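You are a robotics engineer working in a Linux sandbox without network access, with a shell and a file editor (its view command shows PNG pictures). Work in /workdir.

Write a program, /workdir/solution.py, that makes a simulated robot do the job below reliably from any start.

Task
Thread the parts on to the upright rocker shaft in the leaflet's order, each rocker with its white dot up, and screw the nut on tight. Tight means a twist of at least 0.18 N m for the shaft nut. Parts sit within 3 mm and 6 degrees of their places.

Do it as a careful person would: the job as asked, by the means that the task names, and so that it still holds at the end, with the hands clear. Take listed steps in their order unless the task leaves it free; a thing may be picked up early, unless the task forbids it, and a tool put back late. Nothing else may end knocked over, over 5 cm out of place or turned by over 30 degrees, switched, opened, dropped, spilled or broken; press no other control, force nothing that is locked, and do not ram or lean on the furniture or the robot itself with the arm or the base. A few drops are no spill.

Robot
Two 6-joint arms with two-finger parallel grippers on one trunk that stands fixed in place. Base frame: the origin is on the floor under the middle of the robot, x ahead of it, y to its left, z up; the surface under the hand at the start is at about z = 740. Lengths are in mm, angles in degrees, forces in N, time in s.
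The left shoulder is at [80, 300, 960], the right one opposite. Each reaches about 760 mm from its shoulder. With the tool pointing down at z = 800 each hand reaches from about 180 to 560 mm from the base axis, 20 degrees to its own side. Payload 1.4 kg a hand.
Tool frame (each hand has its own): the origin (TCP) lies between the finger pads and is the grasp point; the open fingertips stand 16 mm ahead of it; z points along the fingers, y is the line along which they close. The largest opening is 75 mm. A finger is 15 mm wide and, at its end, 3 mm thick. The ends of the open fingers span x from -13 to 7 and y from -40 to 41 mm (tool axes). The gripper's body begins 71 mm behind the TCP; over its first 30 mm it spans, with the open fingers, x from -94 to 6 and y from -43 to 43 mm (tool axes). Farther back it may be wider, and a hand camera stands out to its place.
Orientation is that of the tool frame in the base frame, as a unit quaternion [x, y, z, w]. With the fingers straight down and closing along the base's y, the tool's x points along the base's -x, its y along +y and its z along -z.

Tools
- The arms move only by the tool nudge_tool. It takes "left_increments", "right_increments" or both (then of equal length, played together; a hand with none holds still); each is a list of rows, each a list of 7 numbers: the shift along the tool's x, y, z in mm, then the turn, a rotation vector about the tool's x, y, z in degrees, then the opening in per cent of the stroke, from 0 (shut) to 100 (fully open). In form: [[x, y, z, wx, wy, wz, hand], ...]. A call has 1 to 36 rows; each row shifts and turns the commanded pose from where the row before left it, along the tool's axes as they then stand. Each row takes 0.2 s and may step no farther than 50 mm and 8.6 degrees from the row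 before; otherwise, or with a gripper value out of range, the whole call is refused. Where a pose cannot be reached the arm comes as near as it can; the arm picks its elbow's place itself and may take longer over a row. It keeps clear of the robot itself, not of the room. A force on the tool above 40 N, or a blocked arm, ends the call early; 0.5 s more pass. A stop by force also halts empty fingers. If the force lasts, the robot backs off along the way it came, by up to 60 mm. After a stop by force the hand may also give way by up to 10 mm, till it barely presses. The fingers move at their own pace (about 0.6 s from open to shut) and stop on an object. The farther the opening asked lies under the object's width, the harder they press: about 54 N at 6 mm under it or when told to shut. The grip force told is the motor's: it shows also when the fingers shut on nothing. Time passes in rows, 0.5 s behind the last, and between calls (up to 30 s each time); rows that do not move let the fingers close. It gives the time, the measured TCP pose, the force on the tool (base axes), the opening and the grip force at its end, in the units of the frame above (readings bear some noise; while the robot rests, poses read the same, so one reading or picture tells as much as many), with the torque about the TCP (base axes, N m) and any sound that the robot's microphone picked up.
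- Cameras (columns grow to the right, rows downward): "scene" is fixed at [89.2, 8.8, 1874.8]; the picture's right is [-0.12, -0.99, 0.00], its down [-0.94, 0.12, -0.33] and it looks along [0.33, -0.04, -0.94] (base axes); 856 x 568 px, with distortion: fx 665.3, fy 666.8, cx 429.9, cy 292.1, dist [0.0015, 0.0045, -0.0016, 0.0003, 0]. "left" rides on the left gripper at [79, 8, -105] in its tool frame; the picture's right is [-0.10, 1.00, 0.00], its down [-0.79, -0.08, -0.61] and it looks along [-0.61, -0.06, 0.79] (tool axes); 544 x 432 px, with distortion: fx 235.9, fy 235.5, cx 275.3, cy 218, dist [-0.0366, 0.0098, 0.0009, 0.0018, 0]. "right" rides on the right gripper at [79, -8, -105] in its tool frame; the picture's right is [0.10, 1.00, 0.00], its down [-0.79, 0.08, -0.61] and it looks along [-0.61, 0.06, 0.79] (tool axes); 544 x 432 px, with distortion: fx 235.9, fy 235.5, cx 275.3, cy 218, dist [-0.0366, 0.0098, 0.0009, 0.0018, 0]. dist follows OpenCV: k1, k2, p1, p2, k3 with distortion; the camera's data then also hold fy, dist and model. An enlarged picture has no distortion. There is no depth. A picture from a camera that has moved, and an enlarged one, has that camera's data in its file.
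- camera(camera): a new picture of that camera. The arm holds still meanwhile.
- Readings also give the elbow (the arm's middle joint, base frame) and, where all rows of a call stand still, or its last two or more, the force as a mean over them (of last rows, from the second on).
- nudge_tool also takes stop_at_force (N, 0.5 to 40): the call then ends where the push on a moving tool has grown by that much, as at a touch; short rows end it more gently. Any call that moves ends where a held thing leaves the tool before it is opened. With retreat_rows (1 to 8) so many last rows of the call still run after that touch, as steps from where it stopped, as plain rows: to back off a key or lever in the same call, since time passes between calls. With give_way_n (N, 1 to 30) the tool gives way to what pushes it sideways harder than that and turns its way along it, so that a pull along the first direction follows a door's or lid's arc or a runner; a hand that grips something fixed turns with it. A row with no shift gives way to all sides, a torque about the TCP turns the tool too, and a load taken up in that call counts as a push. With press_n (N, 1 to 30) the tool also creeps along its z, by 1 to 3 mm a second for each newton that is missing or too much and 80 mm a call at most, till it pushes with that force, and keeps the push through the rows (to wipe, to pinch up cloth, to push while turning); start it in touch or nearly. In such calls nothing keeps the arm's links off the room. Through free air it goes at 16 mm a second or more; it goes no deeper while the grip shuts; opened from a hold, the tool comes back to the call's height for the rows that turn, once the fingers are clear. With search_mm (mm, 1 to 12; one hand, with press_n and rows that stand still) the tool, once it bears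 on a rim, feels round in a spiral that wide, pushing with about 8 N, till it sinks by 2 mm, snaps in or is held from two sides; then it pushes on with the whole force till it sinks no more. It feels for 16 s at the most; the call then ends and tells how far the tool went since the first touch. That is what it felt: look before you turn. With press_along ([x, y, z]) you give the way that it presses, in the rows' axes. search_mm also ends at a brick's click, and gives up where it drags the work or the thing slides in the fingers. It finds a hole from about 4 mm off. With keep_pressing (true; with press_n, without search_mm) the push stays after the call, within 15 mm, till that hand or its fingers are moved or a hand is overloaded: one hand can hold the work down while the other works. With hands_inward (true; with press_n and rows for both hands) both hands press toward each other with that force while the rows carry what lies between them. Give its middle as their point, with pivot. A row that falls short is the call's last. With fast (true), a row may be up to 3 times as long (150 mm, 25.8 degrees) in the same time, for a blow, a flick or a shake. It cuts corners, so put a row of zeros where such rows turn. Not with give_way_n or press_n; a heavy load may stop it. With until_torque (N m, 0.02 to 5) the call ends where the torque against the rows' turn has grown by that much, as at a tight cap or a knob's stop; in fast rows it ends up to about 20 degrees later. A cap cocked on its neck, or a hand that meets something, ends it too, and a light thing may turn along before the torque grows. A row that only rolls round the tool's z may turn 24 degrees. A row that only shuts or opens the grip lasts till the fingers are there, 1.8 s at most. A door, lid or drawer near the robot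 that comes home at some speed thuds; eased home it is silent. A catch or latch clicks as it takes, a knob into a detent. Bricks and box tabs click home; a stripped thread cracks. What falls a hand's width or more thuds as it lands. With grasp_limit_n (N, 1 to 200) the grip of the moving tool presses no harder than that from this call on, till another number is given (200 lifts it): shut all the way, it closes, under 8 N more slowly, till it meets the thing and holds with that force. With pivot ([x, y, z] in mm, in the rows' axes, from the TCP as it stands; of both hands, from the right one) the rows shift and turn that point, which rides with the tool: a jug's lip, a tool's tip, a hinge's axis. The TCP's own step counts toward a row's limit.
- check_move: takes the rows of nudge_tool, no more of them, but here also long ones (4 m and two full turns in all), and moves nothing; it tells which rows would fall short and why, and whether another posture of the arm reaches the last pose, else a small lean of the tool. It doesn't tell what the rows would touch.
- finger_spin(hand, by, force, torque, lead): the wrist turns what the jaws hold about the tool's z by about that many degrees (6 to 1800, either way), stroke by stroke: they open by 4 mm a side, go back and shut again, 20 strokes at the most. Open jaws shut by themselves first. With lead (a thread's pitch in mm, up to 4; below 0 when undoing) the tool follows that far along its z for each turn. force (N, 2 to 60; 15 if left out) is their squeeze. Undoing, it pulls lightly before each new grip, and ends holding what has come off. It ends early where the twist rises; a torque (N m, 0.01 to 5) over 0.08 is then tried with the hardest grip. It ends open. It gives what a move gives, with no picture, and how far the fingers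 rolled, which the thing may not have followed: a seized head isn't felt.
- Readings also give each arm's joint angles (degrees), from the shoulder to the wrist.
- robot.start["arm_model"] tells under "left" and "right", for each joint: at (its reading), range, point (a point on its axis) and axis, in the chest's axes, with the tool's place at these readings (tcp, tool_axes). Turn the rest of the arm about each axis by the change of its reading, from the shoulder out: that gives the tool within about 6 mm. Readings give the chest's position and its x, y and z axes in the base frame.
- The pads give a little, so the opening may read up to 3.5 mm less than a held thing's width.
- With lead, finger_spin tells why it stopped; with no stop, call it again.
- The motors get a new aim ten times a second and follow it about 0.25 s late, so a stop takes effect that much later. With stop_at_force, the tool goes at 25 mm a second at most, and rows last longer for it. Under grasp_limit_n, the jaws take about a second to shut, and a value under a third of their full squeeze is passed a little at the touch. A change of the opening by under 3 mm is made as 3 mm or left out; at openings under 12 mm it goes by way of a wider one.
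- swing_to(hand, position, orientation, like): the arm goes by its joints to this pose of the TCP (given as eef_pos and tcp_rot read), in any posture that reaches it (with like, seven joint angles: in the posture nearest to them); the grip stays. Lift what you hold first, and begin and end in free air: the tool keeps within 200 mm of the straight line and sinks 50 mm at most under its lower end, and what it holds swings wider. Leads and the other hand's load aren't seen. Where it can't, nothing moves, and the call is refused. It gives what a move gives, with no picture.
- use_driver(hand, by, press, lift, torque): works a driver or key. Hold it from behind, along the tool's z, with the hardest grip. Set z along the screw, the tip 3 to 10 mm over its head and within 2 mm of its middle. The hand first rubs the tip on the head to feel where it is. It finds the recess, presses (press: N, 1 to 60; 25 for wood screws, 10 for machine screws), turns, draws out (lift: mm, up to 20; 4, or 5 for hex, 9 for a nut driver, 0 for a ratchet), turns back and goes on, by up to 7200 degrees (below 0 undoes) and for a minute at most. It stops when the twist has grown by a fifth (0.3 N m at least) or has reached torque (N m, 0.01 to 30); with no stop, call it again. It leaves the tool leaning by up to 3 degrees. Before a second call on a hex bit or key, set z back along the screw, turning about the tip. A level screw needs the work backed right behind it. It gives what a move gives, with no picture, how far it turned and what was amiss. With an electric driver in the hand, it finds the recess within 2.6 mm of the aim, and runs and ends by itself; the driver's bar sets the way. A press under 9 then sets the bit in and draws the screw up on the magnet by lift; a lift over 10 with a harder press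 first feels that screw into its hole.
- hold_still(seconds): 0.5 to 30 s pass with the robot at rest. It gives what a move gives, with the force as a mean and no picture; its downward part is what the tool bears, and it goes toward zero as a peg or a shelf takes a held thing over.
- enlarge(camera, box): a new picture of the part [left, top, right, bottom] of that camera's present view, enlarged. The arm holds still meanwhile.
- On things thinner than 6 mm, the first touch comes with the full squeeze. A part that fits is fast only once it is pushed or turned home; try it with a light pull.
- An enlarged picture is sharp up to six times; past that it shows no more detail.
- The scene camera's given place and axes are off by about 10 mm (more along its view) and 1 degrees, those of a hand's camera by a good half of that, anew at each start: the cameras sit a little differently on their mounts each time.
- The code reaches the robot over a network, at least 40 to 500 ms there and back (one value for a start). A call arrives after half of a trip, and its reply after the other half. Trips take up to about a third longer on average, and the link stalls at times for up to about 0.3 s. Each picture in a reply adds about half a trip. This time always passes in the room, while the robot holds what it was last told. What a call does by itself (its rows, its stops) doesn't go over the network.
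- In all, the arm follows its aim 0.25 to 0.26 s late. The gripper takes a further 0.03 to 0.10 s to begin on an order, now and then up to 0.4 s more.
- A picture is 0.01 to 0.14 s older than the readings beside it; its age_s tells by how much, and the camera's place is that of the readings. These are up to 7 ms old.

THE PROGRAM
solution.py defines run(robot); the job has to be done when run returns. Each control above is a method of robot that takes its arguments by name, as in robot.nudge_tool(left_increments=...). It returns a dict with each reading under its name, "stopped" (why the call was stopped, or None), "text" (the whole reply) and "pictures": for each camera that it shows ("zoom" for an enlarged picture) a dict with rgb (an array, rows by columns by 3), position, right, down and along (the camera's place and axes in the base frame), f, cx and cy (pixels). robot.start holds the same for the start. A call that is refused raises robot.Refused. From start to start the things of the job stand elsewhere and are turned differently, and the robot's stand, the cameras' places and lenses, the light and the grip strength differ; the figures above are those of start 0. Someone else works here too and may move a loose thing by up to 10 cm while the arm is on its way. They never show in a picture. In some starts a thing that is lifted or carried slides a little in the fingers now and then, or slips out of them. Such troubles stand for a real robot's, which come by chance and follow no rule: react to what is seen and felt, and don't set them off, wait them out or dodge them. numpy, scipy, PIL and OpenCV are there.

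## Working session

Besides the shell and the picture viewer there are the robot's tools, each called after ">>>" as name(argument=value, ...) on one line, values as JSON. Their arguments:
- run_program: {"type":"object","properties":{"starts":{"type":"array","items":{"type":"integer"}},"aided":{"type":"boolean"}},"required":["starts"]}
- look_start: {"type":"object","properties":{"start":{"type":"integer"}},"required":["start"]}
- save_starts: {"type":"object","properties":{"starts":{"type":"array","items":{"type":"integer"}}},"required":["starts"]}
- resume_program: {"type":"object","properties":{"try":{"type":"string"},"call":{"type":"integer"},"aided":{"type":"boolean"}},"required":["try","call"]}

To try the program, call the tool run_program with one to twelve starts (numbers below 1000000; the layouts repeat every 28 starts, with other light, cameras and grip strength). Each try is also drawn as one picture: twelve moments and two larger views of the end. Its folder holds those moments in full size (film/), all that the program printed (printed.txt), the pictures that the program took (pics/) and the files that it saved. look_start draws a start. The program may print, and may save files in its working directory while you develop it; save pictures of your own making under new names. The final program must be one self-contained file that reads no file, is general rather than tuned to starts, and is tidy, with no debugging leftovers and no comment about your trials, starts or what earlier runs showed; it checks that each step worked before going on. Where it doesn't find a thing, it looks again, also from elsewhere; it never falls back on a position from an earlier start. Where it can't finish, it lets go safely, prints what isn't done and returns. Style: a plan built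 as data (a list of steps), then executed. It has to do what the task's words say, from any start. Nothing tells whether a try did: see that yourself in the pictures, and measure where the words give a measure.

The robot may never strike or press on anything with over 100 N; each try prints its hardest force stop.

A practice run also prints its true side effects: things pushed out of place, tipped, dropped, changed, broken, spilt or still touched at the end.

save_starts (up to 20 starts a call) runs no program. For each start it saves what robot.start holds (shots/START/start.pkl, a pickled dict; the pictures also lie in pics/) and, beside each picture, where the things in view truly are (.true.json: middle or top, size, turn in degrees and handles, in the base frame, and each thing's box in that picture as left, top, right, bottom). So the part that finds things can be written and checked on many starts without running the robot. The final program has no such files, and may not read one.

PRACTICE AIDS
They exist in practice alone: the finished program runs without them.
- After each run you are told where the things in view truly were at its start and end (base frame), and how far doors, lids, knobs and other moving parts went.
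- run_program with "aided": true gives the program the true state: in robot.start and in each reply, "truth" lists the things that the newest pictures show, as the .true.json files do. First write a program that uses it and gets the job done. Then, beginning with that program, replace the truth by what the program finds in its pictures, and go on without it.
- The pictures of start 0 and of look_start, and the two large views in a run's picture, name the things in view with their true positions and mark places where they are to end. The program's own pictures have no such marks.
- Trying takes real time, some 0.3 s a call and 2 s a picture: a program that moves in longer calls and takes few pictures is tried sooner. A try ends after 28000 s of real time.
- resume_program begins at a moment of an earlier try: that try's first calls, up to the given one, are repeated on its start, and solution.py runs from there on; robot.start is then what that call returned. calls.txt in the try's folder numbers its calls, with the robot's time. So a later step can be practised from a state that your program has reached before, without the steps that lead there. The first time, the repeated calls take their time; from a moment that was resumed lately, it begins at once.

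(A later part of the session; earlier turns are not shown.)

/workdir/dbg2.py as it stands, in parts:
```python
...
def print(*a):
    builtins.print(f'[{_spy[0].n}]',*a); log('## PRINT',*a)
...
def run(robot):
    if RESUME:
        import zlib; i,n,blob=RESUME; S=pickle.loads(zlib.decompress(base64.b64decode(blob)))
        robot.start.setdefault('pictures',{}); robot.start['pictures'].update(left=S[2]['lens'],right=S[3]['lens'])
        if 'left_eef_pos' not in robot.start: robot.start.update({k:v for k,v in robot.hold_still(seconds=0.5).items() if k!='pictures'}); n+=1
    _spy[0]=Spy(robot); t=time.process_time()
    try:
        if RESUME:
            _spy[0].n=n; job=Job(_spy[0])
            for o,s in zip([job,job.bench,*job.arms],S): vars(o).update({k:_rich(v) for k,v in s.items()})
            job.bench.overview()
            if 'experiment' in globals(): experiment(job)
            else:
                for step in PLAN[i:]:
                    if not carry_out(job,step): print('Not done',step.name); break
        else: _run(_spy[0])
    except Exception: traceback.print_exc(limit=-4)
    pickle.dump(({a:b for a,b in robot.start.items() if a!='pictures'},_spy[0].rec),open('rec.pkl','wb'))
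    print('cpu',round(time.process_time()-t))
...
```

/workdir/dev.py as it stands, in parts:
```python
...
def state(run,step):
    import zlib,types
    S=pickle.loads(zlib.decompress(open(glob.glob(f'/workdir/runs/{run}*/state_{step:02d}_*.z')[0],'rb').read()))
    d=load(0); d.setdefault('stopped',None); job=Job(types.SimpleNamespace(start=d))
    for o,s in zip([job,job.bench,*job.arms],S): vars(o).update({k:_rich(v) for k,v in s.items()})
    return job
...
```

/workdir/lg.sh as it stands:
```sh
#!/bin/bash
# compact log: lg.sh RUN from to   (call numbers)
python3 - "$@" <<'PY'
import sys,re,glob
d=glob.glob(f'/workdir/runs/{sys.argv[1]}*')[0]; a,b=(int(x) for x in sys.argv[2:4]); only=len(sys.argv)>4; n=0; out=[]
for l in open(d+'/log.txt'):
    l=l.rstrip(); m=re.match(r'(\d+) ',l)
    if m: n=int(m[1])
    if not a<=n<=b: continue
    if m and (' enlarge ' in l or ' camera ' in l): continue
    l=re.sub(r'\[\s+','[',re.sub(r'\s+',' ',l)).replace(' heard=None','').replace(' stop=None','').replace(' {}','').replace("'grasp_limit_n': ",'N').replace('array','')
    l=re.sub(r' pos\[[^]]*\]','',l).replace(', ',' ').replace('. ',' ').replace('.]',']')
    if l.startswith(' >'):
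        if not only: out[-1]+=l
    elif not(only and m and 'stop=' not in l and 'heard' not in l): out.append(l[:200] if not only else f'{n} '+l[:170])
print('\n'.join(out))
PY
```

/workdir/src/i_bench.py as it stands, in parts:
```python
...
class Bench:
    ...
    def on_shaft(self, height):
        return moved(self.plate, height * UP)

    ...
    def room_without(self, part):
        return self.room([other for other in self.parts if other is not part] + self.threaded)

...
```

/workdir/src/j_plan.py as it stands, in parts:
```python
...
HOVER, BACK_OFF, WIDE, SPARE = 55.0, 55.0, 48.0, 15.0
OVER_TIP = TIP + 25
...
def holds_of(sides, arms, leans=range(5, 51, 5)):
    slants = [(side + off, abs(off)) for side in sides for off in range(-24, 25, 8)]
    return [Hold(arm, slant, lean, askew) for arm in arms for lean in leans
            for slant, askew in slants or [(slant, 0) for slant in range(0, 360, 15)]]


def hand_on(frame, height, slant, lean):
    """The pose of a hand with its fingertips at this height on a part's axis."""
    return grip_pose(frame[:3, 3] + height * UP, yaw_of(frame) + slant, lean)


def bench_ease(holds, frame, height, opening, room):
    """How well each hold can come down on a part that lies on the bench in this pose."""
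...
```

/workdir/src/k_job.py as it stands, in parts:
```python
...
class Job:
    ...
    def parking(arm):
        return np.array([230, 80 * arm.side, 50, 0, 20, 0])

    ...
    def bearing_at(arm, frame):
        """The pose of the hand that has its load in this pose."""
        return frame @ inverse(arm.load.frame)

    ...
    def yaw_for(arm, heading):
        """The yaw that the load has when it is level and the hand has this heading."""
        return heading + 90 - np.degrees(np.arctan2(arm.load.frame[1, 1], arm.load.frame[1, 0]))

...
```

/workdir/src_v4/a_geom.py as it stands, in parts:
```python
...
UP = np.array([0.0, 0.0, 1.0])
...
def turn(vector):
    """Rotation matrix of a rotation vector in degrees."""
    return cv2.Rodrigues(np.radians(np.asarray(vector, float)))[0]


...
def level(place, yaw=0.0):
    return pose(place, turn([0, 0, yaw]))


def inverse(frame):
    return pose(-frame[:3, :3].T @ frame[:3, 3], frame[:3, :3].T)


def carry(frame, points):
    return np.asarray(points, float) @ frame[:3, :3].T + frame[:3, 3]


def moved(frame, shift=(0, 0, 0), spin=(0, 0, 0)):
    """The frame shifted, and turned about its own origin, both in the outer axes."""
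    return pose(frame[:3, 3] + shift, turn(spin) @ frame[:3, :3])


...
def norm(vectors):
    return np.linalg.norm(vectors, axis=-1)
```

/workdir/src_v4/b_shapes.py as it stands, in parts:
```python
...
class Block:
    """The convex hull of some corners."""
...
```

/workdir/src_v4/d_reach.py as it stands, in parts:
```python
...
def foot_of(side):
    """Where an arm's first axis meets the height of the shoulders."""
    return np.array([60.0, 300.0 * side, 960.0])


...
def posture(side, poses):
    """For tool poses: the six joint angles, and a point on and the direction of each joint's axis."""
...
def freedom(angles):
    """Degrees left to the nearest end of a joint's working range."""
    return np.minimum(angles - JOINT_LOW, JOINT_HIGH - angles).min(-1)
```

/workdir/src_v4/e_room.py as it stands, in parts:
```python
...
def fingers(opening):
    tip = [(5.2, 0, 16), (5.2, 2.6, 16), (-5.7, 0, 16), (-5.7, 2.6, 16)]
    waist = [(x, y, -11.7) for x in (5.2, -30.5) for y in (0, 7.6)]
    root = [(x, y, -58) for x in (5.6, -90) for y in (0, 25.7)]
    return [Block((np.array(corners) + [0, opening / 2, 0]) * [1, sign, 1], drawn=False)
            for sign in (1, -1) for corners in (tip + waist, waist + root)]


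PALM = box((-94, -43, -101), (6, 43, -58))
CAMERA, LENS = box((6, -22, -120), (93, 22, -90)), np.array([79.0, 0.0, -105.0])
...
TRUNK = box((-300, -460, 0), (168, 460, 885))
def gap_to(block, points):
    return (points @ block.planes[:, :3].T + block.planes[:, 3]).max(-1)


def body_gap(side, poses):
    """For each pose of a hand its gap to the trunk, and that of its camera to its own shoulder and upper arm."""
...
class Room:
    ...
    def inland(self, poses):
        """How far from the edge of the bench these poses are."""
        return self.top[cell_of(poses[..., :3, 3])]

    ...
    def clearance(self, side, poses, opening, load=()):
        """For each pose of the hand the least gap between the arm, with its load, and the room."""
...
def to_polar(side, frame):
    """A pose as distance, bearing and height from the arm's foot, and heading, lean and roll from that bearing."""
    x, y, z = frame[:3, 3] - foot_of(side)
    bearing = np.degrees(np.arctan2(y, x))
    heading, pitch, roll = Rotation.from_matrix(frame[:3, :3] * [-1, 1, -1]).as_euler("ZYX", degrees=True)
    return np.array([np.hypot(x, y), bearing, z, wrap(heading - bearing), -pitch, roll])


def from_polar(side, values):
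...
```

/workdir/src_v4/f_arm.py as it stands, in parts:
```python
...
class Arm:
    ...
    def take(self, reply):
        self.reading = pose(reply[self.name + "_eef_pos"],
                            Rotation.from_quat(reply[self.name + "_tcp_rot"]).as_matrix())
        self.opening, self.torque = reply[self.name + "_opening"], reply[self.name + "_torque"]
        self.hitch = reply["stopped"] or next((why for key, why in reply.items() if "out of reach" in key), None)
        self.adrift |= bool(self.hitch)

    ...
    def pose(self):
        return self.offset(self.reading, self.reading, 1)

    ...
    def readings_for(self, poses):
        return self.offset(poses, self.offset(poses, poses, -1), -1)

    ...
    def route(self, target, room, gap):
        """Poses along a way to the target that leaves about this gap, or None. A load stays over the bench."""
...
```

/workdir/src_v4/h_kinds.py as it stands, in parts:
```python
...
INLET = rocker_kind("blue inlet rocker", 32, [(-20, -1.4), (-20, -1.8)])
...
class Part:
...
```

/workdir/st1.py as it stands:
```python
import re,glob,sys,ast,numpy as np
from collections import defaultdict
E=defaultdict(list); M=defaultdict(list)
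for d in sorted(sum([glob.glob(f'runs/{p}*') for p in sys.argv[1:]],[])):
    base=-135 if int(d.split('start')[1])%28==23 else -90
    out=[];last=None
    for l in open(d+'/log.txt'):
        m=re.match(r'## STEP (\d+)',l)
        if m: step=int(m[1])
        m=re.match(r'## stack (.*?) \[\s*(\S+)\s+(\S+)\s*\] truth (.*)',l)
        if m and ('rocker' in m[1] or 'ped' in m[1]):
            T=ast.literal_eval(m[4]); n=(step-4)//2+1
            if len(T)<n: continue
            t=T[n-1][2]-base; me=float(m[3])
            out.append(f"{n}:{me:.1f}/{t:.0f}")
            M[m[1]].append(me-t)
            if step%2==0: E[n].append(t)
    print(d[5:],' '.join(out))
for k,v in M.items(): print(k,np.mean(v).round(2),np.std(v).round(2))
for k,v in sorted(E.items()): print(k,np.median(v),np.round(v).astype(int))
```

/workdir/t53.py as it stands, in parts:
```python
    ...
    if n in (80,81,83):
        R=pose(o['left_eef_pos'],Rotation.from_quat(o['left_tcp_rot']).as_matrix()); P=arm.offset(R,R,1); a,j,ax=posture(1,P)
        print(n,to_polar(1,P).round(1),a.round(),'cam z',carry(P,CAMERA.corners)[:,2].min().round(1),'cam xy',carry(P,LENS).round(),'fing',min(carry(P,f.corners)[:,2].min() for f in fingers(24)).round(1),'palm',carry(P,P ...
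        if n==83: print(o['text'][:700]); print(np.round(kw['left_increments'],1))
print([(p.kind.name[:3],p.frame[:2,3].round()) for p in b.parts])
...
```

```bash
cd /workdir; for d in runs/035*; do echo $d $(grep -E "WRING|AFTER" $d/log.txt | sed "s/[(',)]//g; s/\.0\b//g; s/## //" | tr '\n' ' ' | cut -c1-330); done; python3 st1.py 035 | head -11; ./lg.sh 035_start86 163 178
```

```text
runs/035_start100 WRING 16 0.15 0.15 gf 53.1 before [exh -86 end -122 sha -173] AFTER [exh -89 end -125 sha 128] WRING 12 None 0.44 gf 53 before [exh -89 end -125 sha 128] AFTER [exh -93 end -130 sha 62]
runs/035_start102 WRING 16 0.15 0.15 gf 55.2 before [exh -86 end -59 sha -121] AFTER [exh -88 end -61 sha 176] WRING 12 None 0.33 gf 54.6 before [exh -88 end -61 sha 176] AFTER [exh -91 end -65 sha 121]
runs/035_start103 WRING 16 0.15 0.15 gf 59.2 before [exh -86 end 127 sha 99] AFTER [exh -88 end 125 sha 36] WRING 12 None 0.27 gf 58.6 before [exh -88 end 125 sha 36] AFTER [exh -91 end 121 sha -23]
runs/035_start104 WRING 16 0.15 0.15 gf 54.3 before [exh -87 end 138 sha 160] AFTER [exh -89 end 136 sha 90] WRING 12 None 0.27 gf 54.2 before [exh -89 end 136 sha 90] AFTER [exh -93 end 132 sha 27]
runs/035_start86 WRING 16 0.15 0.15 gf 50.4 before [exh -86 end -73 sha -21] AFTER [exh -88 end -76 sha -78] WRING 12 None 0.36 gf 49.6 before [exh -88 end -76 sha -78] AFTER [exh -93 end -80 sha -168]
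runs/035_start94 WRING 16 0.15 0.15 gf 60.5 before [exh -86 end -60 sha -81] AFTER [exh -89 end -62 sha -129] WRING 12 None 0.35 gf 59.6 before [exh -89 end -62 sha -129] AFTER [exh -92 end -67 sha 170]
runs/035_start96 WRING 16 0.15 0.15 gf 59.5 before [exh -86 end -169 sha -91] AFTER [exh -89 end -172 sha -151] WRING 12 None 0.46 gf 59.9 before [exh -89 end -172 sha -151] AFTER [exh -94 end -177 sha 144]
runs/035_start98 WRING 16 0.15 0.15 gf 57.2 before [exh -86 end 2 sha -51] AFTER [exh -88 end -1 sha -99] WRING 12 None 0.33 gf 57.3 before [exh -88 end -1 sha -99] AFTER [exh -93 end -5 sha -171]
035_start100 1:0.7/1 2:1.2/1 3:1.0/1 5:2.7/3 6:5.6/5 6:0.2/0 7:2.9/3 9:3.2/3 10:3.8/4 11:4.2/4
035_start102 1:1.1/1 2:0.7/1 3:1.0/1 5:0.5/1
035_start103 1:0.6/1 2:0.1/0 3:0.5/1 5:0.6/1 6:2.5/2 7:2.6/3 9:3.0/3 10:3.0/3 11:4.2/4
035_start104 1:1.5/1 2:1.9/1 3:2.2/1 5:2.8/2 6:3.2/2 7:3.5/3 9:4.9/4 10:4.2/3 11:4.1/3
035_start86 1:1.0/1 2:0.1/0 3:1.9/2 5:1.9/2
035_start94 1:8.0/8 1:0.7/1 2:0.4/0 3:1.3/1 5:2.2/2 6:2.6/3 7:2.4/2 9:3.5/4
035_start96 1:0.6/1 2:-8.8/-9 2:-0.6/-1 3:1.5/2 5:1.9/2 6:1.9/2 7:3.3/4 9:3.3/4 10:3.4/3 11:3.9/4
035_start98 1:1.8/2 2:-1.0/-1 3:1.0/1 5:2.0/2 6:2.6/3 7:2.9/3 9:3.5/3 10:3.7/4 11:4.1/4
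blue inlet rocker -0.04 0.41
pedestal 0.22 0.46
red exhaust rocker 0.08 0.48
# best d052 find_on_shaft q0.90 [410.2 31.2 815.8] yaw -99.0 tilt 1.1
## stack spring [1.8 -7.8] truth [('inl' 777.0 -89.0 0) ('sha' 793.0 -90.0 0) ('exh' 809.0 -88.0 0) ('spa' 826.0 -112.0 0)]
## STEP 11 set the spring in its place at call 164
## STEP 12 thread on a blue inlet rocker at call 164
## choice take blue inlet rocker [501 -80] 4 left (0 35 0) m18.4 (14.4 -72.1 -89.4 60.0 0.0) cpu0.5
166 t312.6 left rows1 g64 {N200} o47.6 gf0.1 F[0.3 -1.7 -1.5] T[0.02 -0.02 -0.02]
167 t331.0 left rows36 g64 o47.6 gf0.0 F[-0.3 1.4 2.4] T[-0.07 0.07 -0.05]
168 t338.8 left rows36 g64 o47.6 gf0.1 F[-4.3 2.0 -1.9] T[0.03 0.06 0.01]
169 t346.6 left rows36 g64 o47.6 gf0.0 F[-3.2 2.8 0.6] T[0.0 -0.06 0.02]
170 t350.6 left rows17 g64 o47.6 gf0.0 F[-7.0 8.5 0.2] T[-0.01 -0.05 0.0] > come_down miss [-1.3 -0 0.8 -0.1 -0.1 0.1] free 16
# fit d053 come_down q0.21 d [2.4 12.8 0.1 -0 0 -1.2]
## PRINT thread on a blue inlet rocker: the blue inlet rocker is not where it lay
172 t351.9 left rows1 g77 o57.5 gf0.1 F[0.4 -1.3 0.6] T[0.02 -0.02 0.03]
## PRINT withdraw: there is no free way for the left hand
173 t363.8 left rows1 g90 o67.6 gf0.0 F[-3.4 4.5 -0.1] T[0.01 -0.04 0.03]
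## PRINT withdraw: there is no free way for the left hand
174 t375.6 left rows1 g100 o74.6 gf0.0 F[-4.0 5.0 0.4] T[-0.04 -0.03 0.03]
## PRINT withdraw: there is no free way for the left hand
# best d054 find_on_shaft q0.30 [414.7 34.7 836.7] yaw 134.9 tilt 0.5
# best d055 find_on_shaft q0.30 [412.2 31.8 864.8] yaw 134.9 tilt 0.3
## stack blue inlet rocker None truth [('inl' 777.0 -89.0 0) ('sha' 793.0 -90.0 0) ('exh' 809.0 -88.0 0) ('spa' 826.0 -112.0 0)]
## lump [480 66] None
```

```bash
cd /workdir && ./lg.sh 035_start98 326 340; ./lg.sh 035_start96 158 172; cat src/e_room.py src/d_reach.py
```

```text
# fit d099 come_down q0.68 d [-0 0.1 0.3 -0.2 -0.1 0.1]
327 t724.5 right rows3 g64 o48.4 gf0.6 F[3.5 2.0 1.8] T[0.03 0.07 -0.04] > come_down miss [-0 0.8 1.9 0.1 -0 0 ] free 19
328 t725.8 right rows3 g64 o48.4 gf0.1 F[2.6 0.5 -1.0] T[0.0 0.02 0.05] > come_down miss [1.3 -0.2 -2.1 0.2 -0.6 0 ] free 19
329 t727.0 right rows2 g64 o48.4 gf0.1 F[3.9 2.9 -1.3] T[0.0 0.01 -0.01] > come_down miss [-0.6 -0.4 -1.9 0 0 -0 ] free 19
330 t728.2 right rows2 g64 o48.4 gf0.1 F[1.1 -0.2 -0.7] T[-0.01 0.0 0.04] > come_down miss [-0.7 -0.1 -1.8 0 0 -0 ] free 19
331 t729.4 right rows2 g64 o48.4 gf0.1 F[5.8 1.9 -1.1] T[-0.05 0.0 -0.01] > come_down miss [-0.8 0.2 -0.3 -0.4 0.4 0 ] free 19
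332 t730.6 right rows1 g0 {N200} o23.8 gf56.5 F[3.2 1.7 0.1] T[-0.02 -0.02 -0.04]
333 t732.6 right rows6 g0 o23.8 gf57.1 F[-0.2 0.3 -3.1] T[-0.04 -0.08 0.01] > pick miss [2.1 1 6.7 0.1 -0.6 -0 ] free 16
## PRINT thread on a blue inlet rocker: there is no free way for the right hand
334 t746.8 right rows4 g0 o23.6 gf57.0 F[0.3 -0.2 -2.2] T[0.03 -0.07 0.0] > withdraw miss [-0.2 0.3 4.8 0.1 -0.3 0.1] free 14
## PRINT withdraw: there is no free way for the right hand
335 t760.1 right rows4 g0 o23.6 gf57.1 F[-0.8 0.0 -1.4] T[-0.02 -0.04 -0.04] > withdraw miss [1.7 0.1 1.6 0.1 -0.2 -0.1] free 10
336 t778.0 right rows36 g0 o23.6 gf57.0 F[1.3 0.2 0.3] T[0.03 0.11 -0.01]
337 t782.2 right rows17 g0 o23.6 gf57.0 F[0.2 -0.3 0.7] T[-0.06 0.03 0.02] > lay_down miss [1.5 3.6 3.7 0.8 -0.3 -0.2] free 15
# fit d100 see_load q0.61 d [0.6 0.4 1.4 0.5 -0.3 0.1] yaw 0.3 z 792.3 tilt 0.2 true [(799.0 1.0 0)]
339 t784.9 right rows6 g0 o23.6 gf56.3 F[-0.9 -1.2 0.8] T[-0.06 0.06 -0.05] > lay_down miss [0.6 2.7 4.1 0.7 -0.3 0.1] free 56
340 t786.2 right rows3 g0 o23.6 gf56.8 F[-0.9 -2.8 1.7] T[-0.08 0.05 0.04] > lay_down miss [-1.1 -1 -0.9 -0.1 0.2 0 ] free 56
# fit d044 see_on_shaft q0.50 d [-0.9 -1.1 -3.2 -0 0.6 0.4]
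159 t318.2 left rows9 g60 o44.8 gf0.0 F[-2.3 0.5 1.2] T[0.05 0.01 0.04] > put_right miss [-0 -1.8 0.7 -0.5 -0 -0.1] free 41
160 t319.1 left rows2 g60 o44.8 gf0.0 F[-2.7 0.9 1.9] T[0.06 -0.02 0.04] > put_right miss [-0.1 0.1 0.4 0.1 0 -0.1] free 41
161 t321.3 left rows1 g0 {N15} o26.3 gf15.9 F[-2.6 3.5 1.4] T[-0.03 -0.09 0.03]
162 t322.4 left rows3 g0 o26.3 gf15.8 F[-1.7 4.7 0.6] T[-0.09 0.0 -0.06] > swing miss [1.2 -0.3 1.9 -0.1 -0.5 0.3] free 32
163 t323.4 left rows2 g0 o26.3 gf15.8 F[-2.6 2.7 3.0] T[-0.1 0.01 -0.02] > sink miss [1 -0 -1.8 -0.2 -0.1 0 ] free 32
164 t324.4 left rows1 g55 o41.2 gf0.0 F[-1.1 2.1 1.3] T[0.08 0.06 -0.01]
165 t326.5 left rows8 g55 o41.2 gf0.1 F[2.6 -5.0 -3.0] T[-0.08 0.04 -0.06] > leave_seat miss [0.2 0.5 0.4 0.1 -0.1 0 ] free 29
166 t328.2 left rows35 g55 o41.2 gf0.1 F[1.8 1.5 -0.4] T[-0.12 0.32 -0.04]
# extra {'left hand out of reach approached as far as the arm can': "row 4 (row 4: the arm would meet the robot's body; short by 6.0 mm and 0.0 degrees)"} > park miss [-213.9 512 144.5 -28.5 33.3 71.7] free 1
## PRINT set the pedestal in its place: the left hand was stopped: row 4 (row 4: the arm would meet the robot's body; short by 6.0 mm and 0.0 degrees)
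167 t329.2 left rows1 g68 o51.3 gf0.1 F[2.8 -1.8 -2.4] T[-0.03 -0.03 0.0]
168 t336.4 left rows33 g68 o51.3 gf0.1 F[-0.3 -1.6 -2.8] T[0.09 0.04 0.02] > park miss [-2.6 -1.5 -9.9 -0.7 -0.9 0.3] free 13
# best d045 find_on_shaft q0.70 [400.8 -53 785.4] yaw -89.8 tilt 2.7
## stack pedestal [2 -0.6] truth [('inl' 777.0 -89.0 0) ('sha' 793.0 -91.0 4)]
## STEP 8 thread on a red exhaust rocker at call 170
## choice take red exhaust rocker [296 26] -60 left (0 35 0) m18.7 (14.5 -74.1 -88.1 60.0 0.0) cpu0.5
172 t339.3 left rows1 g64 {N200} o48.2 gf0.1 F[0.7 -2.0 -1.7] T[0.05 0.02 0.05]


# ---------------------------------------------------------------- keeping clear

TABLE, LINK_RADIUS, WRIST_MOTOR = 740.0, 48.0, 60.0
FINGER_EDGE = np.array([[5.6, 25.7, -56], [5.2, 7.6, -11.7], [5.2, 2.6, 16], [4.5, 0.1, 15.5], [-5.7, 0, 15.6],
                        [-18.6, 0.1, 1.3], [-48.6, 2.1, -32.1]])


def box(low, high):
    return Block(list(itertools.product(*zip(low, high))), drawn=False)


@functools.lru_cache(None)
def fingers(opening):
    tip = [(5.2, 0, 16), (5.2, 2.6, 16), (-5.7, 0, 16), (-5.7, 2.6, 16)]
    waist = [(x, y, -11.7) for x in (5.2, -30.5) for y in (0, 7.6)]
    root = [(x, y, -58) for x in (5.6, -90) for y in (0, 25.7)]
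    return [Block((np.array(corners) + [0, opening / 2, 0]) * [1, sign, 1], drawn=False)
            for sign in (1, -1) for corners in (tip + waist, waist + root)]


PALM = box((-94, -43, -101), (6, 43, -58))
CAMERA, LENS = box((6, -22, -120), (93, 22, -90)), np.array([79.0, 0.0, -105.0])
HAND_BODY = [PALM, CAMERA, box((-78, -34, -200), (-10, 34, -100))]
TRUNK = box((-300, -460, 0), (168, 460, 885))


def gap_to(block, points):
    return (points @ block.planes[:, :3].T + block.planes[:, 3]).max(-1)


def body_gap(side, poses):
    """For each pose of a hand its gap to the trunk, and that of its camera to its own shoulder and upper arm."""
    corners = np.vstack([hull.corners for hull in (CAMERA, PALM, *fingers(48))])
    corners = np.einsum("nij,mj->nmi", poses[:, :3, :3], corners) + poses[:, None, :3, 3]
    shoulder, elbow = np.split(posture(side, poses)[1][:, 1:3], 2, 1)
    upper_arm = shoulder + np.linspace(0, 1, 9)[:, None] * (elbow - shoulder)
    lens = poses[:, :3, 3] + poses[:, :3, :3] @ LENS
    return np.minimum(gap_to(TRUNK, corners).min(1), norm(upper_arm - lens[:, None]).min(1) - 95)


class Room:
    """What the hands keep clear of: the bench top, balls (x, y, z, radius) and blocks."""

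    def __init__(self, balls, blocks, top):
        self.balls, self.blocks, self.top = np.vstack(balls), blocks, top
        self.tree = cKDTree(self.balls[:, :3])

    def inland(self, poses):
        """How far from the edge of the bench these poses are."""
        return self.top[cell_of(poses[..., :3, 3])]

    def gap(self, balls):
        return (norm(balls[:, None, :3] - self.balls[:, :3]) - balls[:, 3:] - self.balls[:, 3]).min()

    def clearance(self, side, poses, opening, load=()):
        """For each pose of the hand the least gap between the arm, with its load, and the room."""
        _, joints, axes = posture(side, poses)
        elbow, knuckle, wrist = np.split(joints[:, 2:5], 3, 1)
        motor = wrist + WRIST_MOTOR * axes[:, 4:5]
        forearm = elbow + np.linspace(0, 1, 7)[:, None] * (knuckle - elbow)
        links = np.concatenate([forearm, wrist, motor, (knuckle + motor) / 2], 1)
        distance, nearest = self.tree.query(links)
        gaps = [(distance - self.balls[nearest, 3]).min(1) - LINK_RADIUS]
        gaps += [gap_to(block, links).min(1) - LINK_RADIUS for block in self.blocks]
        middles = poses[:, :3, 3] - 75 * poses[:, :3, 2]
        pairs = cKDTree(middles).sparse_distance_matrix(self.tree, 165, output_type="ndarray")
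        which, balls = pairs["i"], self.balls[pairs["j"]]
        local = np.einsum("ni,nij->nj", balls[:, :3] - poses[which, :3, 3], poses[which, :3, :3])
        for hulls, allowance in ((fingers(round(opening)), 14), (HAND_BODY + list(load), 0)):
            for hull in hulls:
                corners = np.einsum("nij,mj->nmi", poses[:, :3, :3], hull.corners) + poses[:, None, :3, 3]
                gaps += [gap_to(block, corners).min(1) for block in self.blocks]
                gaps.append(corners[..., 2].min(1) - TABLE + allowance)
                np.minimum.at(gaps[0], which, gap_to(hull, local) - balls[:, 3])
        return np.min(gaps, 0)


def to_polar(side, frame):
    """A pose as distance, bearing and height from the arm's foot, and heading, lean and roll from that bearing."""
    x, y, z = frame[:3, 3] - foot_of(side)
    bearing = np.degrees(np.arctan2(y, x))
    heading, pitch, roll = Rotation.from_matrix(frame[:3, :3] * [-1, 1, -1]).as_euler("ZYX", degrees=True)
    return np.array([np.hypot(x, y), bearing, z, wrap(heading - bearing), -pitch, roll])


def from_polar(side, values):
    distance, bearing, z, heading, lean, roll = np.atleast_2d(values).T
    result = np.tile(np.eye(4), (len(z), 1, 1))
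    result[:, :3, 3] = foot_of(side) + np.c_[distance * np.cos(np.radians(bearing)),
                                             distance * np.sin(np.radians(bearing)), z]
    axes = Rotation.from_euler("ZYX", np.c_[heading + bearing, -lean, roll], degrees=True).as_matrix()
    result[:, :3, :3] = axes * [-1, 1, -1]
    return result


def sweep(side, stops, pitch):
    """Poses along a way through polar stops, so close that no part of the hand goes much over pitch mm."""
    values = [np.array(stops[:1])]
    for a, b in zip(stops, stops[1:]):
        length = norm((b - a) * [1, np.radians(max(a[0], b[0])), 1, 3.5, 3.5, 3.5])
        values.append(np.linspace(a, b, int(length / pitch) + 2)[1:])
    return from_polar(side, np.vstack(values))


# ---------------------------------------------------------------- reach

SIDES = {"left": 1, "right": -1}
UPPER_ARM, FOREARM, WRIST_DROP = 264.0, 252.3, 74.0
WRIST = np.array([-43.9, 0.0, -166.2])
PAD = np.array([1.2, 0.0, 12.0])
JOINT_LOW = np.array([-140, -80, 32, -82, 12, -112])
JOINT_HIGH = np.array([140, 110, 165, 82, 168, 112])


def foot_of(side):
    """Where an arm's first axis meets the height of the shoulders."""
    return np.array([60.0, 300.0 * side, 960.0])


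def hand_pose(place, heading, lean):
    """Poses of a hand whose fingers point down and, by the lean, out along the heading."""
    place = np.asarray(place, float)
    heading, lean, _ = np.broadcast_arrays(np.radians(heading), np.radians(lean), place[..., 0])
    ahead = np.stack([np.cos(heading), np.sin(heading), 0 * heading], -1)
    c, s = np.cos(lean)[..., None], np.sin(lean)[..., None]
    result = np.tile(np.eye(4), heading.shape + (1, 1))
    result[..., :3, 0], result[..., :3, 1] = -c * ahead - s * UP, np.cross(UP, ahead)
    result[..., :3, 2], result[..., :3, 3] = s * ahead - c * UP, place
    return result


def grip_pose(point, heading, lean):
    """Poses of a hand that has a point between the ends of its fingers."""
    poses = hand_pose(point, heading, lean)
    poses[..., :3, 3] -= poses[..., :3, :3] @ PAD
    return poses


def posture(side, poses):
    """For tool poses: the six joint angles, and a point on and the direction of each joint's axis."""
    x, z = poses[..., :3, 0], poses[..., :3, 2]
    foot = foot_of(side) + 0 * z
    wrist = poses[..., :3, 3] + poses[..., :3, :3] @ WRIST
    out = unit((wrist - foot) * [1, 1, 0])
    across = np.cross(UP, out)
    tilt_axis = unit(np.cross(z, across))
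    knuckle, shoulder = wrist + WRIST_DROP * np.cross(tilt_axis, across), foot + 20 * out

    def dot(a, b):
        return (a * b).sum(-1)

    def slope(vector):
        return np.arctan2(vector[..., 2], dot(vector, out))

    span = norm(knuckle - shoulder)
    upper, lower = (np.arccos(np.clip((a * a + span ** 2 - b * b) / (2 * a * span), -1, 1))
                    for a, b in ((UPPER_ARM, FOREARM), (FOREARM, UPPER_ARM)))
    rise, fall = slope(knuckle - shoulder) + upper, slope(knuckle - shoulder) - lower
    elbow = shoulder + UPPER_ARM * (np.cos(rise)[..., None] * out + np.sin(rise)[..., None] * UP)
    angles = np.degrees(np.stack([-side * np.arctan2(out[..., 1], out[..., 0]), -rise, rise - fall,
                                  fall - slope(tilt_axis), side * np.arcsin(dot(z, across)),
                                  side * np.arctan2(dot(x, np.cross(z, tilt_axis)), -dot(x, tilt_axis))], -1))
    return (angles + [0, 90, 13.75, 76.2, 90, 0], np.stack([foot, shoulder, elbow, knuckle, wrist, wrist], -2),
            np.stack([UP + 0 * z, across, across, across, tilt_axis, z], -2))


def freedom(angles):
    """Degrees left to the nearest end of a joint's working range."""
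    return np.minimum(angles - JOINT_LOW, JOINT_HIGH - angles).min(-1)
```

```bash
cd /workdir && cat dev.py && ./lg.sh 035_start86 178 200 | cut -c1-170 && ./lg.sh 035_start98 318 326 | cut -c1-170
```

```text
import glob,pickle,json,sys,time
for f in sorted(glob.glob('/workdir/src/[a-y]_*.py')): exec(compile(open(f).read(),f,'exec'))
np.set_printoptions(precision=2,suppress=True,linewidth=200)
def draw(pic,solids,T,k=2,screens=(),gamma=.6,crop=True,im=None,col=(0,255,0),pitch=1.0):
    P,_=outline(solids,carry(inverse(T),pic.frame[:3,3]),pitch,[(s,inverse(T)@f) for s,f in screens]); uv=pic.project(carry(T,P))
    if im is None:
        im=(255*(pic.rgb[:,:,::-1]/255.)**gamma).astype(np.uint8); im=cv2.resize(im,None,fx=k,fy=k,interpolation=cv2.INTER_CUBIC)
    for u,v in uv[pic.shows(uv)]: cv2.circle(im,(int(round((u+.5)*k-.5)),int(round((v+.5)*k-.5))),1 if k>1 else 0,col,-1)
    if crop and pic.shows(uv).any():
        uv=uv[pic.shows(uv)]; a=np.maximum(uv.min(0)-12,0)*k; b=(uv.max(0)+12)*k; im=im[int(a[1]):int(b[1]),int(a[0]):int(b[0])]
    return im
def sheet(ims,out='/workdir/view/a.png',W=1700):
    rows=[[]]
    for im in ims:
        if sum(i.shape[1] for i in rows[-1])+im.shape[1]>W and rows[-1]: rows.append([])
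        rows[-1].append(im[:,:W])
    o=[]
    for r in rows:
        H=max(i.shape[0] for i in r); x=np.hstack([np.pad(i,((0,H-i.shape[0]),(0,0),(0,0))) for i in r]); o.append(np.pad(x,((0,0),(0,W-x.shape[1]),(0,0))))
    cv2.imwrite(out,np.vstack(o))
def load(s): return pickle.load(open(f'/workdir/shots/{s}/start.pkl','rb'))
def truth(s,c='scene'): return json.load(open(f'/workdir/shots/{s}/pics/000_{c}.true.json'))['things']
SH={'exhaust rocker':(rocker(36),(3.5,0)),'inlet rocker':(rocker(32),(1.5,0)),'shaft pedestal':(pedestal(),(0,-9)),'end collar':(collar(),(0,0)),'shaft nut':(nut(),(0,0)),'spacer spring':(spring(),(0,0))}
def tpose(t): return level([*t['centre'][:2],740],t['yaw'])@pose(-np.r_[SH[t['name']][1],0])
def tplate(s):
    if s%28==23: return level([340,-370,740],-135)
    c=[t['centre'] for t in truth(s%28) if t['name']=='new spacer'][0]; return level([c[0]+60,c[1]+370,740],-90)
def shot(path):
    d=json.load(open(path.replace('.png','.json'))); d['rgb']=cv2.imread(path)[:,:,::-1]; return d
def scatter(x,y,c=None,title='',size=(480,300),yr=None):
    x,y=np.array(x,float),np.array(y,float); W,H=size; im=np.full((H,W,3),255,np.uint8); x0,x1=x.min(),x.max()+1e-9; y0,y1=yr or (y.min(),y.max()+1e-9)
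    X=lambda v:int(40+(v-x0)/(x1-x0)*(W-50)); Y=lambda v:int(H-20-(v-y0)/(y1-y0)*(H-40))
    for v in np.linspace(y0,y1,7): cv2.line(im,(40,Y(v)),(W,Y(v)),(220,220,220)); cv2.putText(im,f'{v:.1f}',(0,Y(v)+4),0,.38,(0,0,0))
    for v in np.linspace(x0,x1,5): cv2.putText(im,f'{v:.1f}',(X(v)-22,H-4),0,.38,(0,0,0))
    for i in range(len(x)):
        t=0 if c is None else float(np.clip(c[i],-1,1)); cv2.circle(im,(X(x[i]),Y(y[i])),2,(int(128-127*t),int(150*(1-abs(t))),int(128+127*t)),-1)
    cv2.putText(im,title,(50,14),0,.5,(0,0,0)); return im
def _rich(x):
    if isinstance(x,tuple) and x and isinstance(x[0],str) and x[0]=='Part': return Part([k for k in KINDS if k.name==x[1]][0],x[2])
    if isinstance(x,list): return [_rich(y) for y in x]
    return x
def state(run,step):
    import zlib,types
    S=pickle.loads(zlib.decompress(open(glob.glob(f'/workdir/runs/{run}*/state_{step:02d}_*.z')[0],'rb').read()))
    d=load(0); d.setdefault('stopped',None); job=Job(types.SimpleNamespace(start=d))
    for o,s in zip([job,job.bench,*job.arms],S): vars(o).update({k:_rich(v) for k,v in s.items()})
    return job
def pic_files(run):
    import re
    d=glob.glob(f'/workdir/runs/{run}*')[0]
    calls=[int(l.split()[0]) for l in open(d+'/log.txt') if re.match(r'\d+ (camera|enlarge) ',l)]
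    fs=sorted(glob.glob(d+'/pics/*.png'),key=lambda f:int(f.split('/')[-1].split('_')[0]))
    return dict(zip(calls[::-1],fs[::-1]))
def scene_pic(run,call,b):
    p=Picture(shot(pic_files(run)[call])); p.frame=b.correction@p.frame; return p
## lump [480 66] None
## lump [472 -8] None
## lump [374 -96] None
## choice lay blue inlet rocker [520 80] 133 left (204 10 24) m1.2 (([274 -22]) 90) cpu2.5
181 t395.3 left rows1 g64 {N200} o47.6 gf0.0 F[-2.5 3.7 0.9] T[-0.04 0.01 -0.02]
182 t401.6 left rows22 g64 o47.6 gf0.1 F[-5.8 3.5 -0.1] T[-0.03 0.05 -0.02] > come_down miss [-1.3 -0.3 1.3 -0.1 -0.4 0.2] free 12
# fit d056 come_down q0.83 d [-0.5 -0.9 -0 0.1 0 -0.1]
184 t403.8 left rows6 g64 o47.6 gf0.0 F[-0.9 1.0 0.9] T[0.0 0.06 -0.04] > come_down miss [-1 0.6 1.7 0.2 0.3 0.3] free 17
# fit d057 come_down q0.80 d [-0.3 -0.1 0 0 0.1 0 ]
186 t405.4 left rows3 g64 o47.6 gf0.1 F[-5.6 3.4 0.6] T[-0.06 0.01 -0.03] > come_down miss [1.5 0.3 2.5 -0 -0.4 -0.2] free 19
187 t406.6 left rows3 g64 o47.6 gf0.0 F[0.6 0.4 -1.0] T[-0.03 -0.02 0.04] > come_down miss [-1.1 0.3 0.2 0 0.4 0.1] free 19
188 t407.6 left rows1 g0 {N200} o23.9 gf49.8 F[-1.2 0.1 0.5] T[-0.04 -0.02 -0.01]
189 t409.4 left rows6 g0 o23.9 gf50.5 F[3.0 -1.3 -2.1] T[-0.05 -0.05 0.03] > pick miss [-0.8 0.5 0.2 0.1 0.3 -0 ] free 12
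190 t425.8 left rows36 g0 o23.9 gf50.2 F[1.7 0.1 -0.2] T[0.0 -0.01 -0.03]
191 t427.3 left rows4 g0 o23.9 gf50.0 F[0.1 1.7 0.8] T[0.03 0.05 -0.04] > lay_down miss [1.7 -1.8 0.2 -0.5 -0.2 -0.1] free 17
# fit d058 see_load q0.84 d [0.3 -0.7 0.7 0.1 -0.1 0.2] yaw 90.2 z 795.3 tilt 0.5 true [(802.0 91.0 1)]
193 t429.8 left rows6 g0 o23.9 gf49.3 F[0.4 0.1 0.6] T[0.02 0.01 0.03] > lay_down miss [0.5 0.6 -0.8 -0.1 0.1 0.1] free 43
194 t431.2 left rows4 g0 o23.9 gf50.0 F[-0.8 0.8 2.6] T[0.06 0.07 0.01] > lay_down miss [-0.8 0.4 -1.6 -0.1 -0 -0 ] free 43
195 t432.2 left rows1 g64 o47.8 gf0.1 F[-0.8 0.5 1.2] T[0.05 0.02 0.03]
196 t434.2 left rows7 g64 o47.8 gf0.1 F[-1.1 -0.1 -2.0] T[-0.01 0.0 0.01] > lay_down miss [-0.1 0.6 -2.2 0.5 0.1 0 ] free 43
197 t442.5 left rows36 g64 o47.8 gf0.2 F[0.2 -1.0 -2.2] T[0.02 0.03 0.03] > park miss [-0.4 1.1 2.4 0.2 -0.4 -0.1] free 15
## lump [544 -146] ('blue inlet rocker' ([542 -145]) 6 0)
## lump [274 -22] ('blue inlet rocker' ([273 -22]) 90 0)
## choice take blue inlet rocker [542 -145] 6 left (-16 50 16) m4.6 (14.2 -82.7 -105.4 60.0 0.0) cpu0.5
## lump [602 -174] ('blue inlet rocker' ([601 -174]) -76 0)
## lump [424 -302] ('collar' ([419 -328]) -2 0)
## choice lay blue inlet rocker [601 -174] -76 right (24 45 24) m2.9 (([420 176]) 30) cpu4.6
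321 t710.2 right rows1 g64 {N200} o48.4 gf0.1 F[0.0 0.4 -1.6] T[-0.05 0.07 0.03]
322 t718.3 right rows36 g64 o48.4 gf0.1 F[-11.5 -4.4 -0.3] T[0.04 0.03 0.04]
323 t719.7 right rows3 g64 o48.4 gf0.0 F[-4.4 -3.4 1.0] T[0.04 0.01 0.02] > come_down miss [0.1 -0.3 0.6 0.1 0.1 0 ] free 15
# fit d098 come_down q0.76 d [-0.4 -0.1 0.3 -0.1 -0.1 -0.3]
325 t722.4 right rows6 g64 o48.4 gf0.0 F[-0.6 0.4 1.9] T[-0.01 0.03 0.03] > come_down miss [0.3 -0.8 -0.7 -0.1 0.2 0.2] free 18
# fit d099 come_down q0.68 d [-0 0.1 0.3 -0.2 -0.1 0.1]
```

```bash
cd /workdir && cat > t60.py <<'E'
from dev import *
def at(run,step,call,hand):
    job=state(run,step); rec=pickle.load(open(glob.glob(f'runs/{run}*')[0]+'/rec.pkl','rb'))[1]
    r=[x for x in rec if x[0]<=call][-1]
    for a in job.arms: a.take(r[3])
    return job,[a for a in job.arms if a.name==hand][0]
def case86():
    job,arm=at('035_start86',12,172,'left'); arm.grip=77; b=job.bench
    b.parts=[p for p in b.parts if norm(p.frame[:2,3]-[501,-80])>10]
    return job,arm,from_polar(arm.side,job.parking(arm))[0],b.room()
def case98():
    job,arm=at('035_start98',12,333,'right'); b=job.bench; arm.grip=0
    p=min(b.parts,key=lambda p:norm(p.frame[:2,3]-[601,-174])); b.parts.remove(p)
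    f=level([601,-174,740+arm.pose[2,3]-763],-76); arm.load=Part(INLET,inverse(hand_on(level([601,-174,740],-76),9.5,24,45))@level([601,-174,740],-76))
    return job,arm,job.bearing_at(arm,moved(level([420,176,740],30),HOVER*UP)),b.room()
if __name__=='__main__':
  for c in (case86,case98):
    job,arm,target,room=c()
    load=[Block(arm.load.corners,drawn=False)] if arm.load else []
    ends=np.array([arm.pose,target]); print([to_polar(arm.side,e) for e in ends],arm.freedom(ends),room.clearance(arm.side,ends,57,load),room.inland(ends))
    for gap in (22,14,8,4):
        t=time.time(); W=[arm.route(target,room,gap) for _ in range(4)]; print(gap,[w is not None and len(w) for w in W],round(time.time()-t,1))
        for w in W:
            if w is not None: print(np.array([to_polar(arm.side,p) for p in w[::max(len(w)//10,1)]]).round()); break
E
grep "STEP" runs/035_start98/log.txt | sed -n 11,22p; python3 t60.py
```

```text
## STEP 10 thread on a spring at call 143
## STEP 11 set the spring in its place at call 182
## STEP 12 thread on a blue inlet rocker at call 182
## STEP 13 set the blue inlet rocker in its place at call 213
## STEP 14 thread on a pedestal at call 213
## STEP 15 set the pedestal in its place at call 245
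## STEP 16 thread on a red exhaust rocker at call 245
## STEP 17 set the red exhaust rocker in its place at call 278
## STEP 18 thread on a spring at call 278
## STEP 19 set the spring in its place at call 305
## STEP 20 thread on a blue inlet rocker at call 305
## STEP 21 set the blue inlet rocker in its place at call 379
[array([ 579.34,  -41.08, -147.15,   45.38,   35.16,   -0.13]), array([230.,  80.,  50.,   0.,  20.,  -0.])] [17.26 14.75] [ 32.53 267.19] [290.   0.]
22 [False, False, False, False] 7.9
14 [False, False, False, False] 8.1
8 [92, False, False, False] 7.8
[[ 579.  -41. -147.   45.   35.   -0.]
 [ 531.  -40.  -42.   49.   45.   -0.]
 [ 491.  -35.   12.   45.   39.   -0.]
 [ 454.  -22.   23.   39.   41.   -0.]
 [ 417.   -8.   34.   33.   44.   -0.]
 [ 380.    5.   44.   27.   46.   -0.]
 [ 343.   19.   55.   21.   49.   -0.]
 [ 306.   32.   66.   14.   51.   -0.]
 [ 268.   46.   76.    8.   54.   -0.]
 [ 238.   60.   79.    3.   50.   -0.]
 [ 231.   78.   53.    0.   23.    0.]]
4 [False, 124, False, False] 7.3
[[ 579.  -41. -147.   45.   35.   -0.]
 [ 549.  -35.  -57.   53.   34.   -0.]
 [ 509.  -27.   -3.   53.   34.   -0.]
 [ 459.  -15.   15.   48.   34.   -0.]
 [ 409.   -4.   32.   42.   34.   -0.]
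 [ 359.    7.   50.   36.   34.   -0.]
 [ 310.   19.   68.   31.   34.   -0.]
 [ 260.   30.   86.   25.   34.   -0.]
 [ 210.   41.  103.   19.   34.   -0.]
 [ 176.   54.  110.   13.   33.   -0.]
 [ 219.   75.   62.    3.   23.   -0.]]
[array([ 550.06,   13.62, -151.56,  -65.17,   44.84,   -0.24]), array([ 589.17,   52.89, -146.17,    1.11,   45.  ,   -0.  ])] [16.48 46.89] [35.98 31.4 ] [252.58 106.  ]
22 [False, False, False, False] 6.7
14 [False, False, False, False] 6.7
8 [False, False, False, False] 6.6
4 [False, 70, False, 75] 6.0
[[ 550.   14. -152.  -65.   45.   -0.]
 [ 546.   17. -110.  -53.   43.   -0.]
 [ 541.   20.  -69.  -40.   41.   -0.]
 [ 537.   23.  -28.  -28.   39.   -0.]
 [ 543.   29.  -26.  -21.   38.   -0.]
 [ 551.   36.  -30.  -16.   38.   -0.]
 [ 559.   42.  -34.  -11.   38.   -0.]
 [ 567.   49.  -38.   -6.   38.   -0.]
 [ 575.   55.  -42.   -1.   37.   -0.]
 [ 583.   54.  -95.    1.   41.   -0.]]
```

```bash
cd /workdir && cat src/a_geom.py && cat > t61.py <<'E'
from t60 import *
# benchmark of route problems
def problems(seed=0):
    rng=np.random.default_rng(seed); P=[]
    for run in ['035_start86','035_start98','035_start96','035_start100','035_start104','031_start57','031_start71','030_start23','030_start11']:
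        for step in (4,12,20):
            job=state(run,step); b=job.bench
            for part in b.parts:
                holds=holds_of(part.kind.sides,job.arms)
                e=bench_ease(holds,part.frame,part.kind.grip_height,WIDE,b.room_without(part))
                ok=np.flatnonzero(e>1)
                if not len(ok): continue
                far=[norm(part.frame[:2,3]-foot_of(holds[i].arm.side)[:2]) for i in ok]
                h=holds[ok[np.argmax(np.array(far)+rng.normal(0,10,len(ok)))]]
                if max(far)<480: continue
                P.append((run,step,h.arm.name,part.kind.name,part.frame,h.slant,h.lean))
    return P
def setup(p,loaded):
    run,step,name,kn,frame,slant,lean=p; job=state(run,step); b=job.bench; arm=[a for a in job.arms if a.name==name][0]
    part=min(b.parts,key=lambda q:norm(q.frame[:3,3]-frame[:3,3])); k=part.kind
    arm.reading=arm.readings_for(hand_on(frame,k.grip_height+HOVER,slant,lean)[None])[0]
    if loaded:
        b.parts.remove(part); arm.opening,arm.grip=k.width,0; arm.load=Part(k,inverse(hand_on(frame,k.grip_height,slant,lean))@frame)
        target=job.bearing_at(arm,level(b.on_shaft(OVER_TIP)[:3,3],job.yaw_for(arm,to_polar(arm.side,b.plate)[1])))
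        if arm.freedom(target[None])[0]<0: return None
    else:
        arm.opening,arm.grip=48,64; target=from_polar(arm.side,job.parking(arm))[0]
    return arm,target,b.room()
def solve(a):
    s=setup(*a)
    if s is None: return None
    arm,target,room=s; t=time.process_time()
    for gap in GAPS:
        w=arm.route(target,room,gap)
        if w is not None: return gap,len(w)*(6+gap),time.process_time()-t
    return 0,0,time.process_time()-t
GAPS=(22,22,14,14,8,4)
if __name__=='__main__':
    import multiprocessing as mp,os
    if not os.path.exists('routes.pkl'): pickle.dump(problems(),open('routes.pkl','wb'))
    P=pickle.load(open('routes.pkl','rb')); A=[(p,l) for p in P for l in (0,1)]
    if len(sys.argv)>2: GAPS=eval(sys.argv[2])
    with mp.Pool(os.cpu_count()) as pool: R=pool.map(solve,A,4)
    pickle.dump(R,open(sys.argv[1],'wb')); R=np.array([r for r in R if r])
    print(len(R),{g:int((R[:,0]==g).sum()) for g in (22,14,8,4,0)},'len',R[R[:,0]>0,1].mean().round(),'t',R[:,2].mean().round(2),R[:,2].max().round(1))
E
nproc; OMP_NUM_THREADS=1 timeout 550 python3 t61.py r_old.pkl
```

```text
import functools
import itertools
from collections import namedtuple

import cv2
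import numpy as np
from scipy import ndimage
from scipy.sparse.csgraph import dijkstra
from scipy.spatial import ConvexHull, cKDTree
from scipy.spatial.transform import Rotation

UP = np.array([0.0, 0.0, 1.0])


# ---------------------------------------------------------------- poses

def turn(vector):
    """Rotation matrix of a rotation vector in degrees."""
    return cv2.Rodrigues(np.radians(np.asarray(vector, float)))[0]


def turn_vector(matrix):
    return Rotation.from_matrix(matrix[:3, :3]).as_rotvec(degrees=True)


def pose(place=(0, 0, 0), axes=np.eye(3)):
    result = np.eye(4)
    result[:3, :3], result[:3, 3] = axes, place
    return result


def level(place, yaw=0.0):
    return pose(place, turn([0, 0, yaw]))


def inverse(frame):
    return pose(-frame[:3, :3].T @ frame[:3, 3], frame[:3, :3].T)


def carry(frame, points):
    return np.asarray(points, float) @ frame[:3, :3].T + frame[:3, 3]


def moved(frame, shift=(0, 0, 0), spin=(0, 0, 0)):
    """The frame shifted, and turned about its own origin, both in the outer axes."""
    return pose(frame[:3, 3] + shift, turn(spin) @ frame[:3, :3])


def swung(frame, centre, spin):
    """The frame turned about a centre."""
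    return pose(centre, turn(spin)) @ pose(-centre) @ frame


def difference(frame, origin):
    """The shift and turn that take the origin to the frame."""
    return np.r_[frame[:3, 3] - origin[:3, 3], turn_vector(frame @ inverse(origin))]


def spread(*deviations):
    return np.diag(np.maximum(deviations, 1e-2) ** 2)


def turned_spread(yaw, *deviations):
    """A spread along level axes that are turned by this yaw."""
    axes = np.kron(np.eye(2), turn(UP * yaw))
    return axes @ spread(*deviations) @ axes.T


def yaw_of(frame):
    return np.degrees(np.arctan2(frame[1, 0], frame[0, 0]))


def tilt_of(frame):
    return np.degrees(np.arccos(np.clip(frame[2, 2], -1, 1)))


def wrap(angle):
    return (angle + 180.0) % 360.0 - 180.0


def unit(vectors):
    return vectors / (np.linalg.norm(vectors, axis=-1, keepdims=True) + 1e-12)


def norm(vectors):
    return np.linalg.norm(vectors, axis=-1)

2
285 {22: 269, 14: 11, 8: 3, 4: 0, 0: 2} len 836.0 t 0.94 11.9
```

```bash
cd /workdir && cat > t62.py <<'E'
from dev import *
rec=pickle.load(open('runs/035_start96/rec.pkl','rb'))[1]
i=[r[0] for r in rec].index(166); a=rec[i-1][3]; kw=rec[i][2]; b=rec[i][3]
P=pose(a['left_eef_pos'],Rotation.from_quat(a['left_tcp_rot']).as_matrix()); Ps=[P]
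for r in kw['left_increments'][:8]: P=P@pose(r[:3],turn(r[3:6])); Ps.append(P)
Ps=np.array(Ps); ang,pts,ax=posture(1,Ps)
corners=np.vstack([h.corners for h in (CAMERA,PALM,*fingers(48))])
for P,A,Q,g in zip(Ps,ang,pts,body_gap(1,Ps)):
    print(P[:3,3].round(),to_polar(1,P).round(),A.round(),'gap',round(g),'trunk',gap_to(TRUNK,carry(P,corners)).min().round(),'wrist',Q[4].round(),'knuckle',Q[3].round(),'lens',carry(P,LENS).round())
print(b['left_eef_pos'],b['left_joint angles'])
E
python3 t62.py; grep -l "meet the robot" runs/0*/log.txt; ls body.pkl; grep -n "body" t5*.py | head
```

```text
[356. -53. 821.] [ 461.  -50. -139.   47.   57.    3.] [ 63.  35. 111.   1. 139.  46.] gap 37 trunk 37.0 wrist [240. -57. 948.] knuckle [ 221.  -21. 1010.] lens [225. -53. 812.]
[351. -34. 830.] [ 443.  -49. -130.   48.   57.    2.] [ 63.  30. 116.  -0. 139.  47.] gap 31 trunk 31.0 wrist [235. -38. 957.] knuckle [ 216.   -2. 1018.] lens [220. -36. 820.]
[342. -12. 837.] [ 421.  -48. -123.   47.   57.    3.] [ 62.  26. 121.   1. 140.  47.] gap 22 trunk 22.0 wrist [227. -19. 964.] knuckle [ 208.   16. 1027.] lens [211. -15. 828.]
[333.   7. 845.] [ 400.  -47. -115.   46.   57.    4.] [ 62.  21. 125.   1. 140.  48.] gap 13 trunk 13.0 wrist [218.  -1. 973.] knuckle [ 199.   34. 1035.] lens [202.   3. 836.]
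[323.  26. 853.] [ 380.  -46. -107.   46.   57.    4.] [ 62.  16. 130.   2. 140.  49.] gap 3 trunk 3.0 wrist [208.  17. 981.] knuckle [ 190.   51. 1044.] lens [192.  21. 845.]
[330.  46. 854.] [ 370.  -43. -106.   45.   53.    3.] [ 58.  14. 130.   6. 136.  49.] gap 9 trunk 9.0 wrist [225.  34. 989.] knuckle [ 206.   65. 1054.] lens [199.  36. 855.]
[336.  67. 855.] [ 361.  -40. -105.   45.   49.    2.] [ 54.  12. 130.  10. 132.  49.] gap 15 trunk 15.0 wrist [241.  52. 998.] knuckle [ 220.   80. 1063.] lens [206.  52. 865.]
[340.  89. 857.] [ 351.  -37. -103.   44.   45.    3.] [ 50.  10. 130.  13. 128.  48.] gap 20 trunk 20.0 wrist [ 255.   71. 1005.] knuckle [ 234.   96. 1072.] lens [212.  68. 875.]
[345. 108. 861.] [343. -34. -99.  44.  42.   2.] [ 45.   8. 130.  17. 124.  48.] gap 26 trunk 26.0 wrist [ 269.   89. 1014.] knuckle [ 247.  112. 1081.] lens [218.  82. 886.]
[328.3, 19.0, 855.2] [62.5, 17.4, 0.0, 128.5, 1.1, 140.8, 48.8]
runs/020_start14/log.txt
runs/020_start2/log.txt
runs/022_start2/log.txt
runs/029_start23/log.txt
runs/030_start11/log.txt
runs/030_start21/log.txt
runs/030_start23/log.txt
runs/035_start96/log.txt
body.pkl
t50.py:21:pickle.dump((bad,good),open('body.pkl','wb')); print(len(bad),len(good))
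t51.py:2:bad,good=pickle.load(open('body.pkl','rb'))
t51.py:9:    if 'body' in m: print(h,feats(h,T).round(),m[-38:])
```

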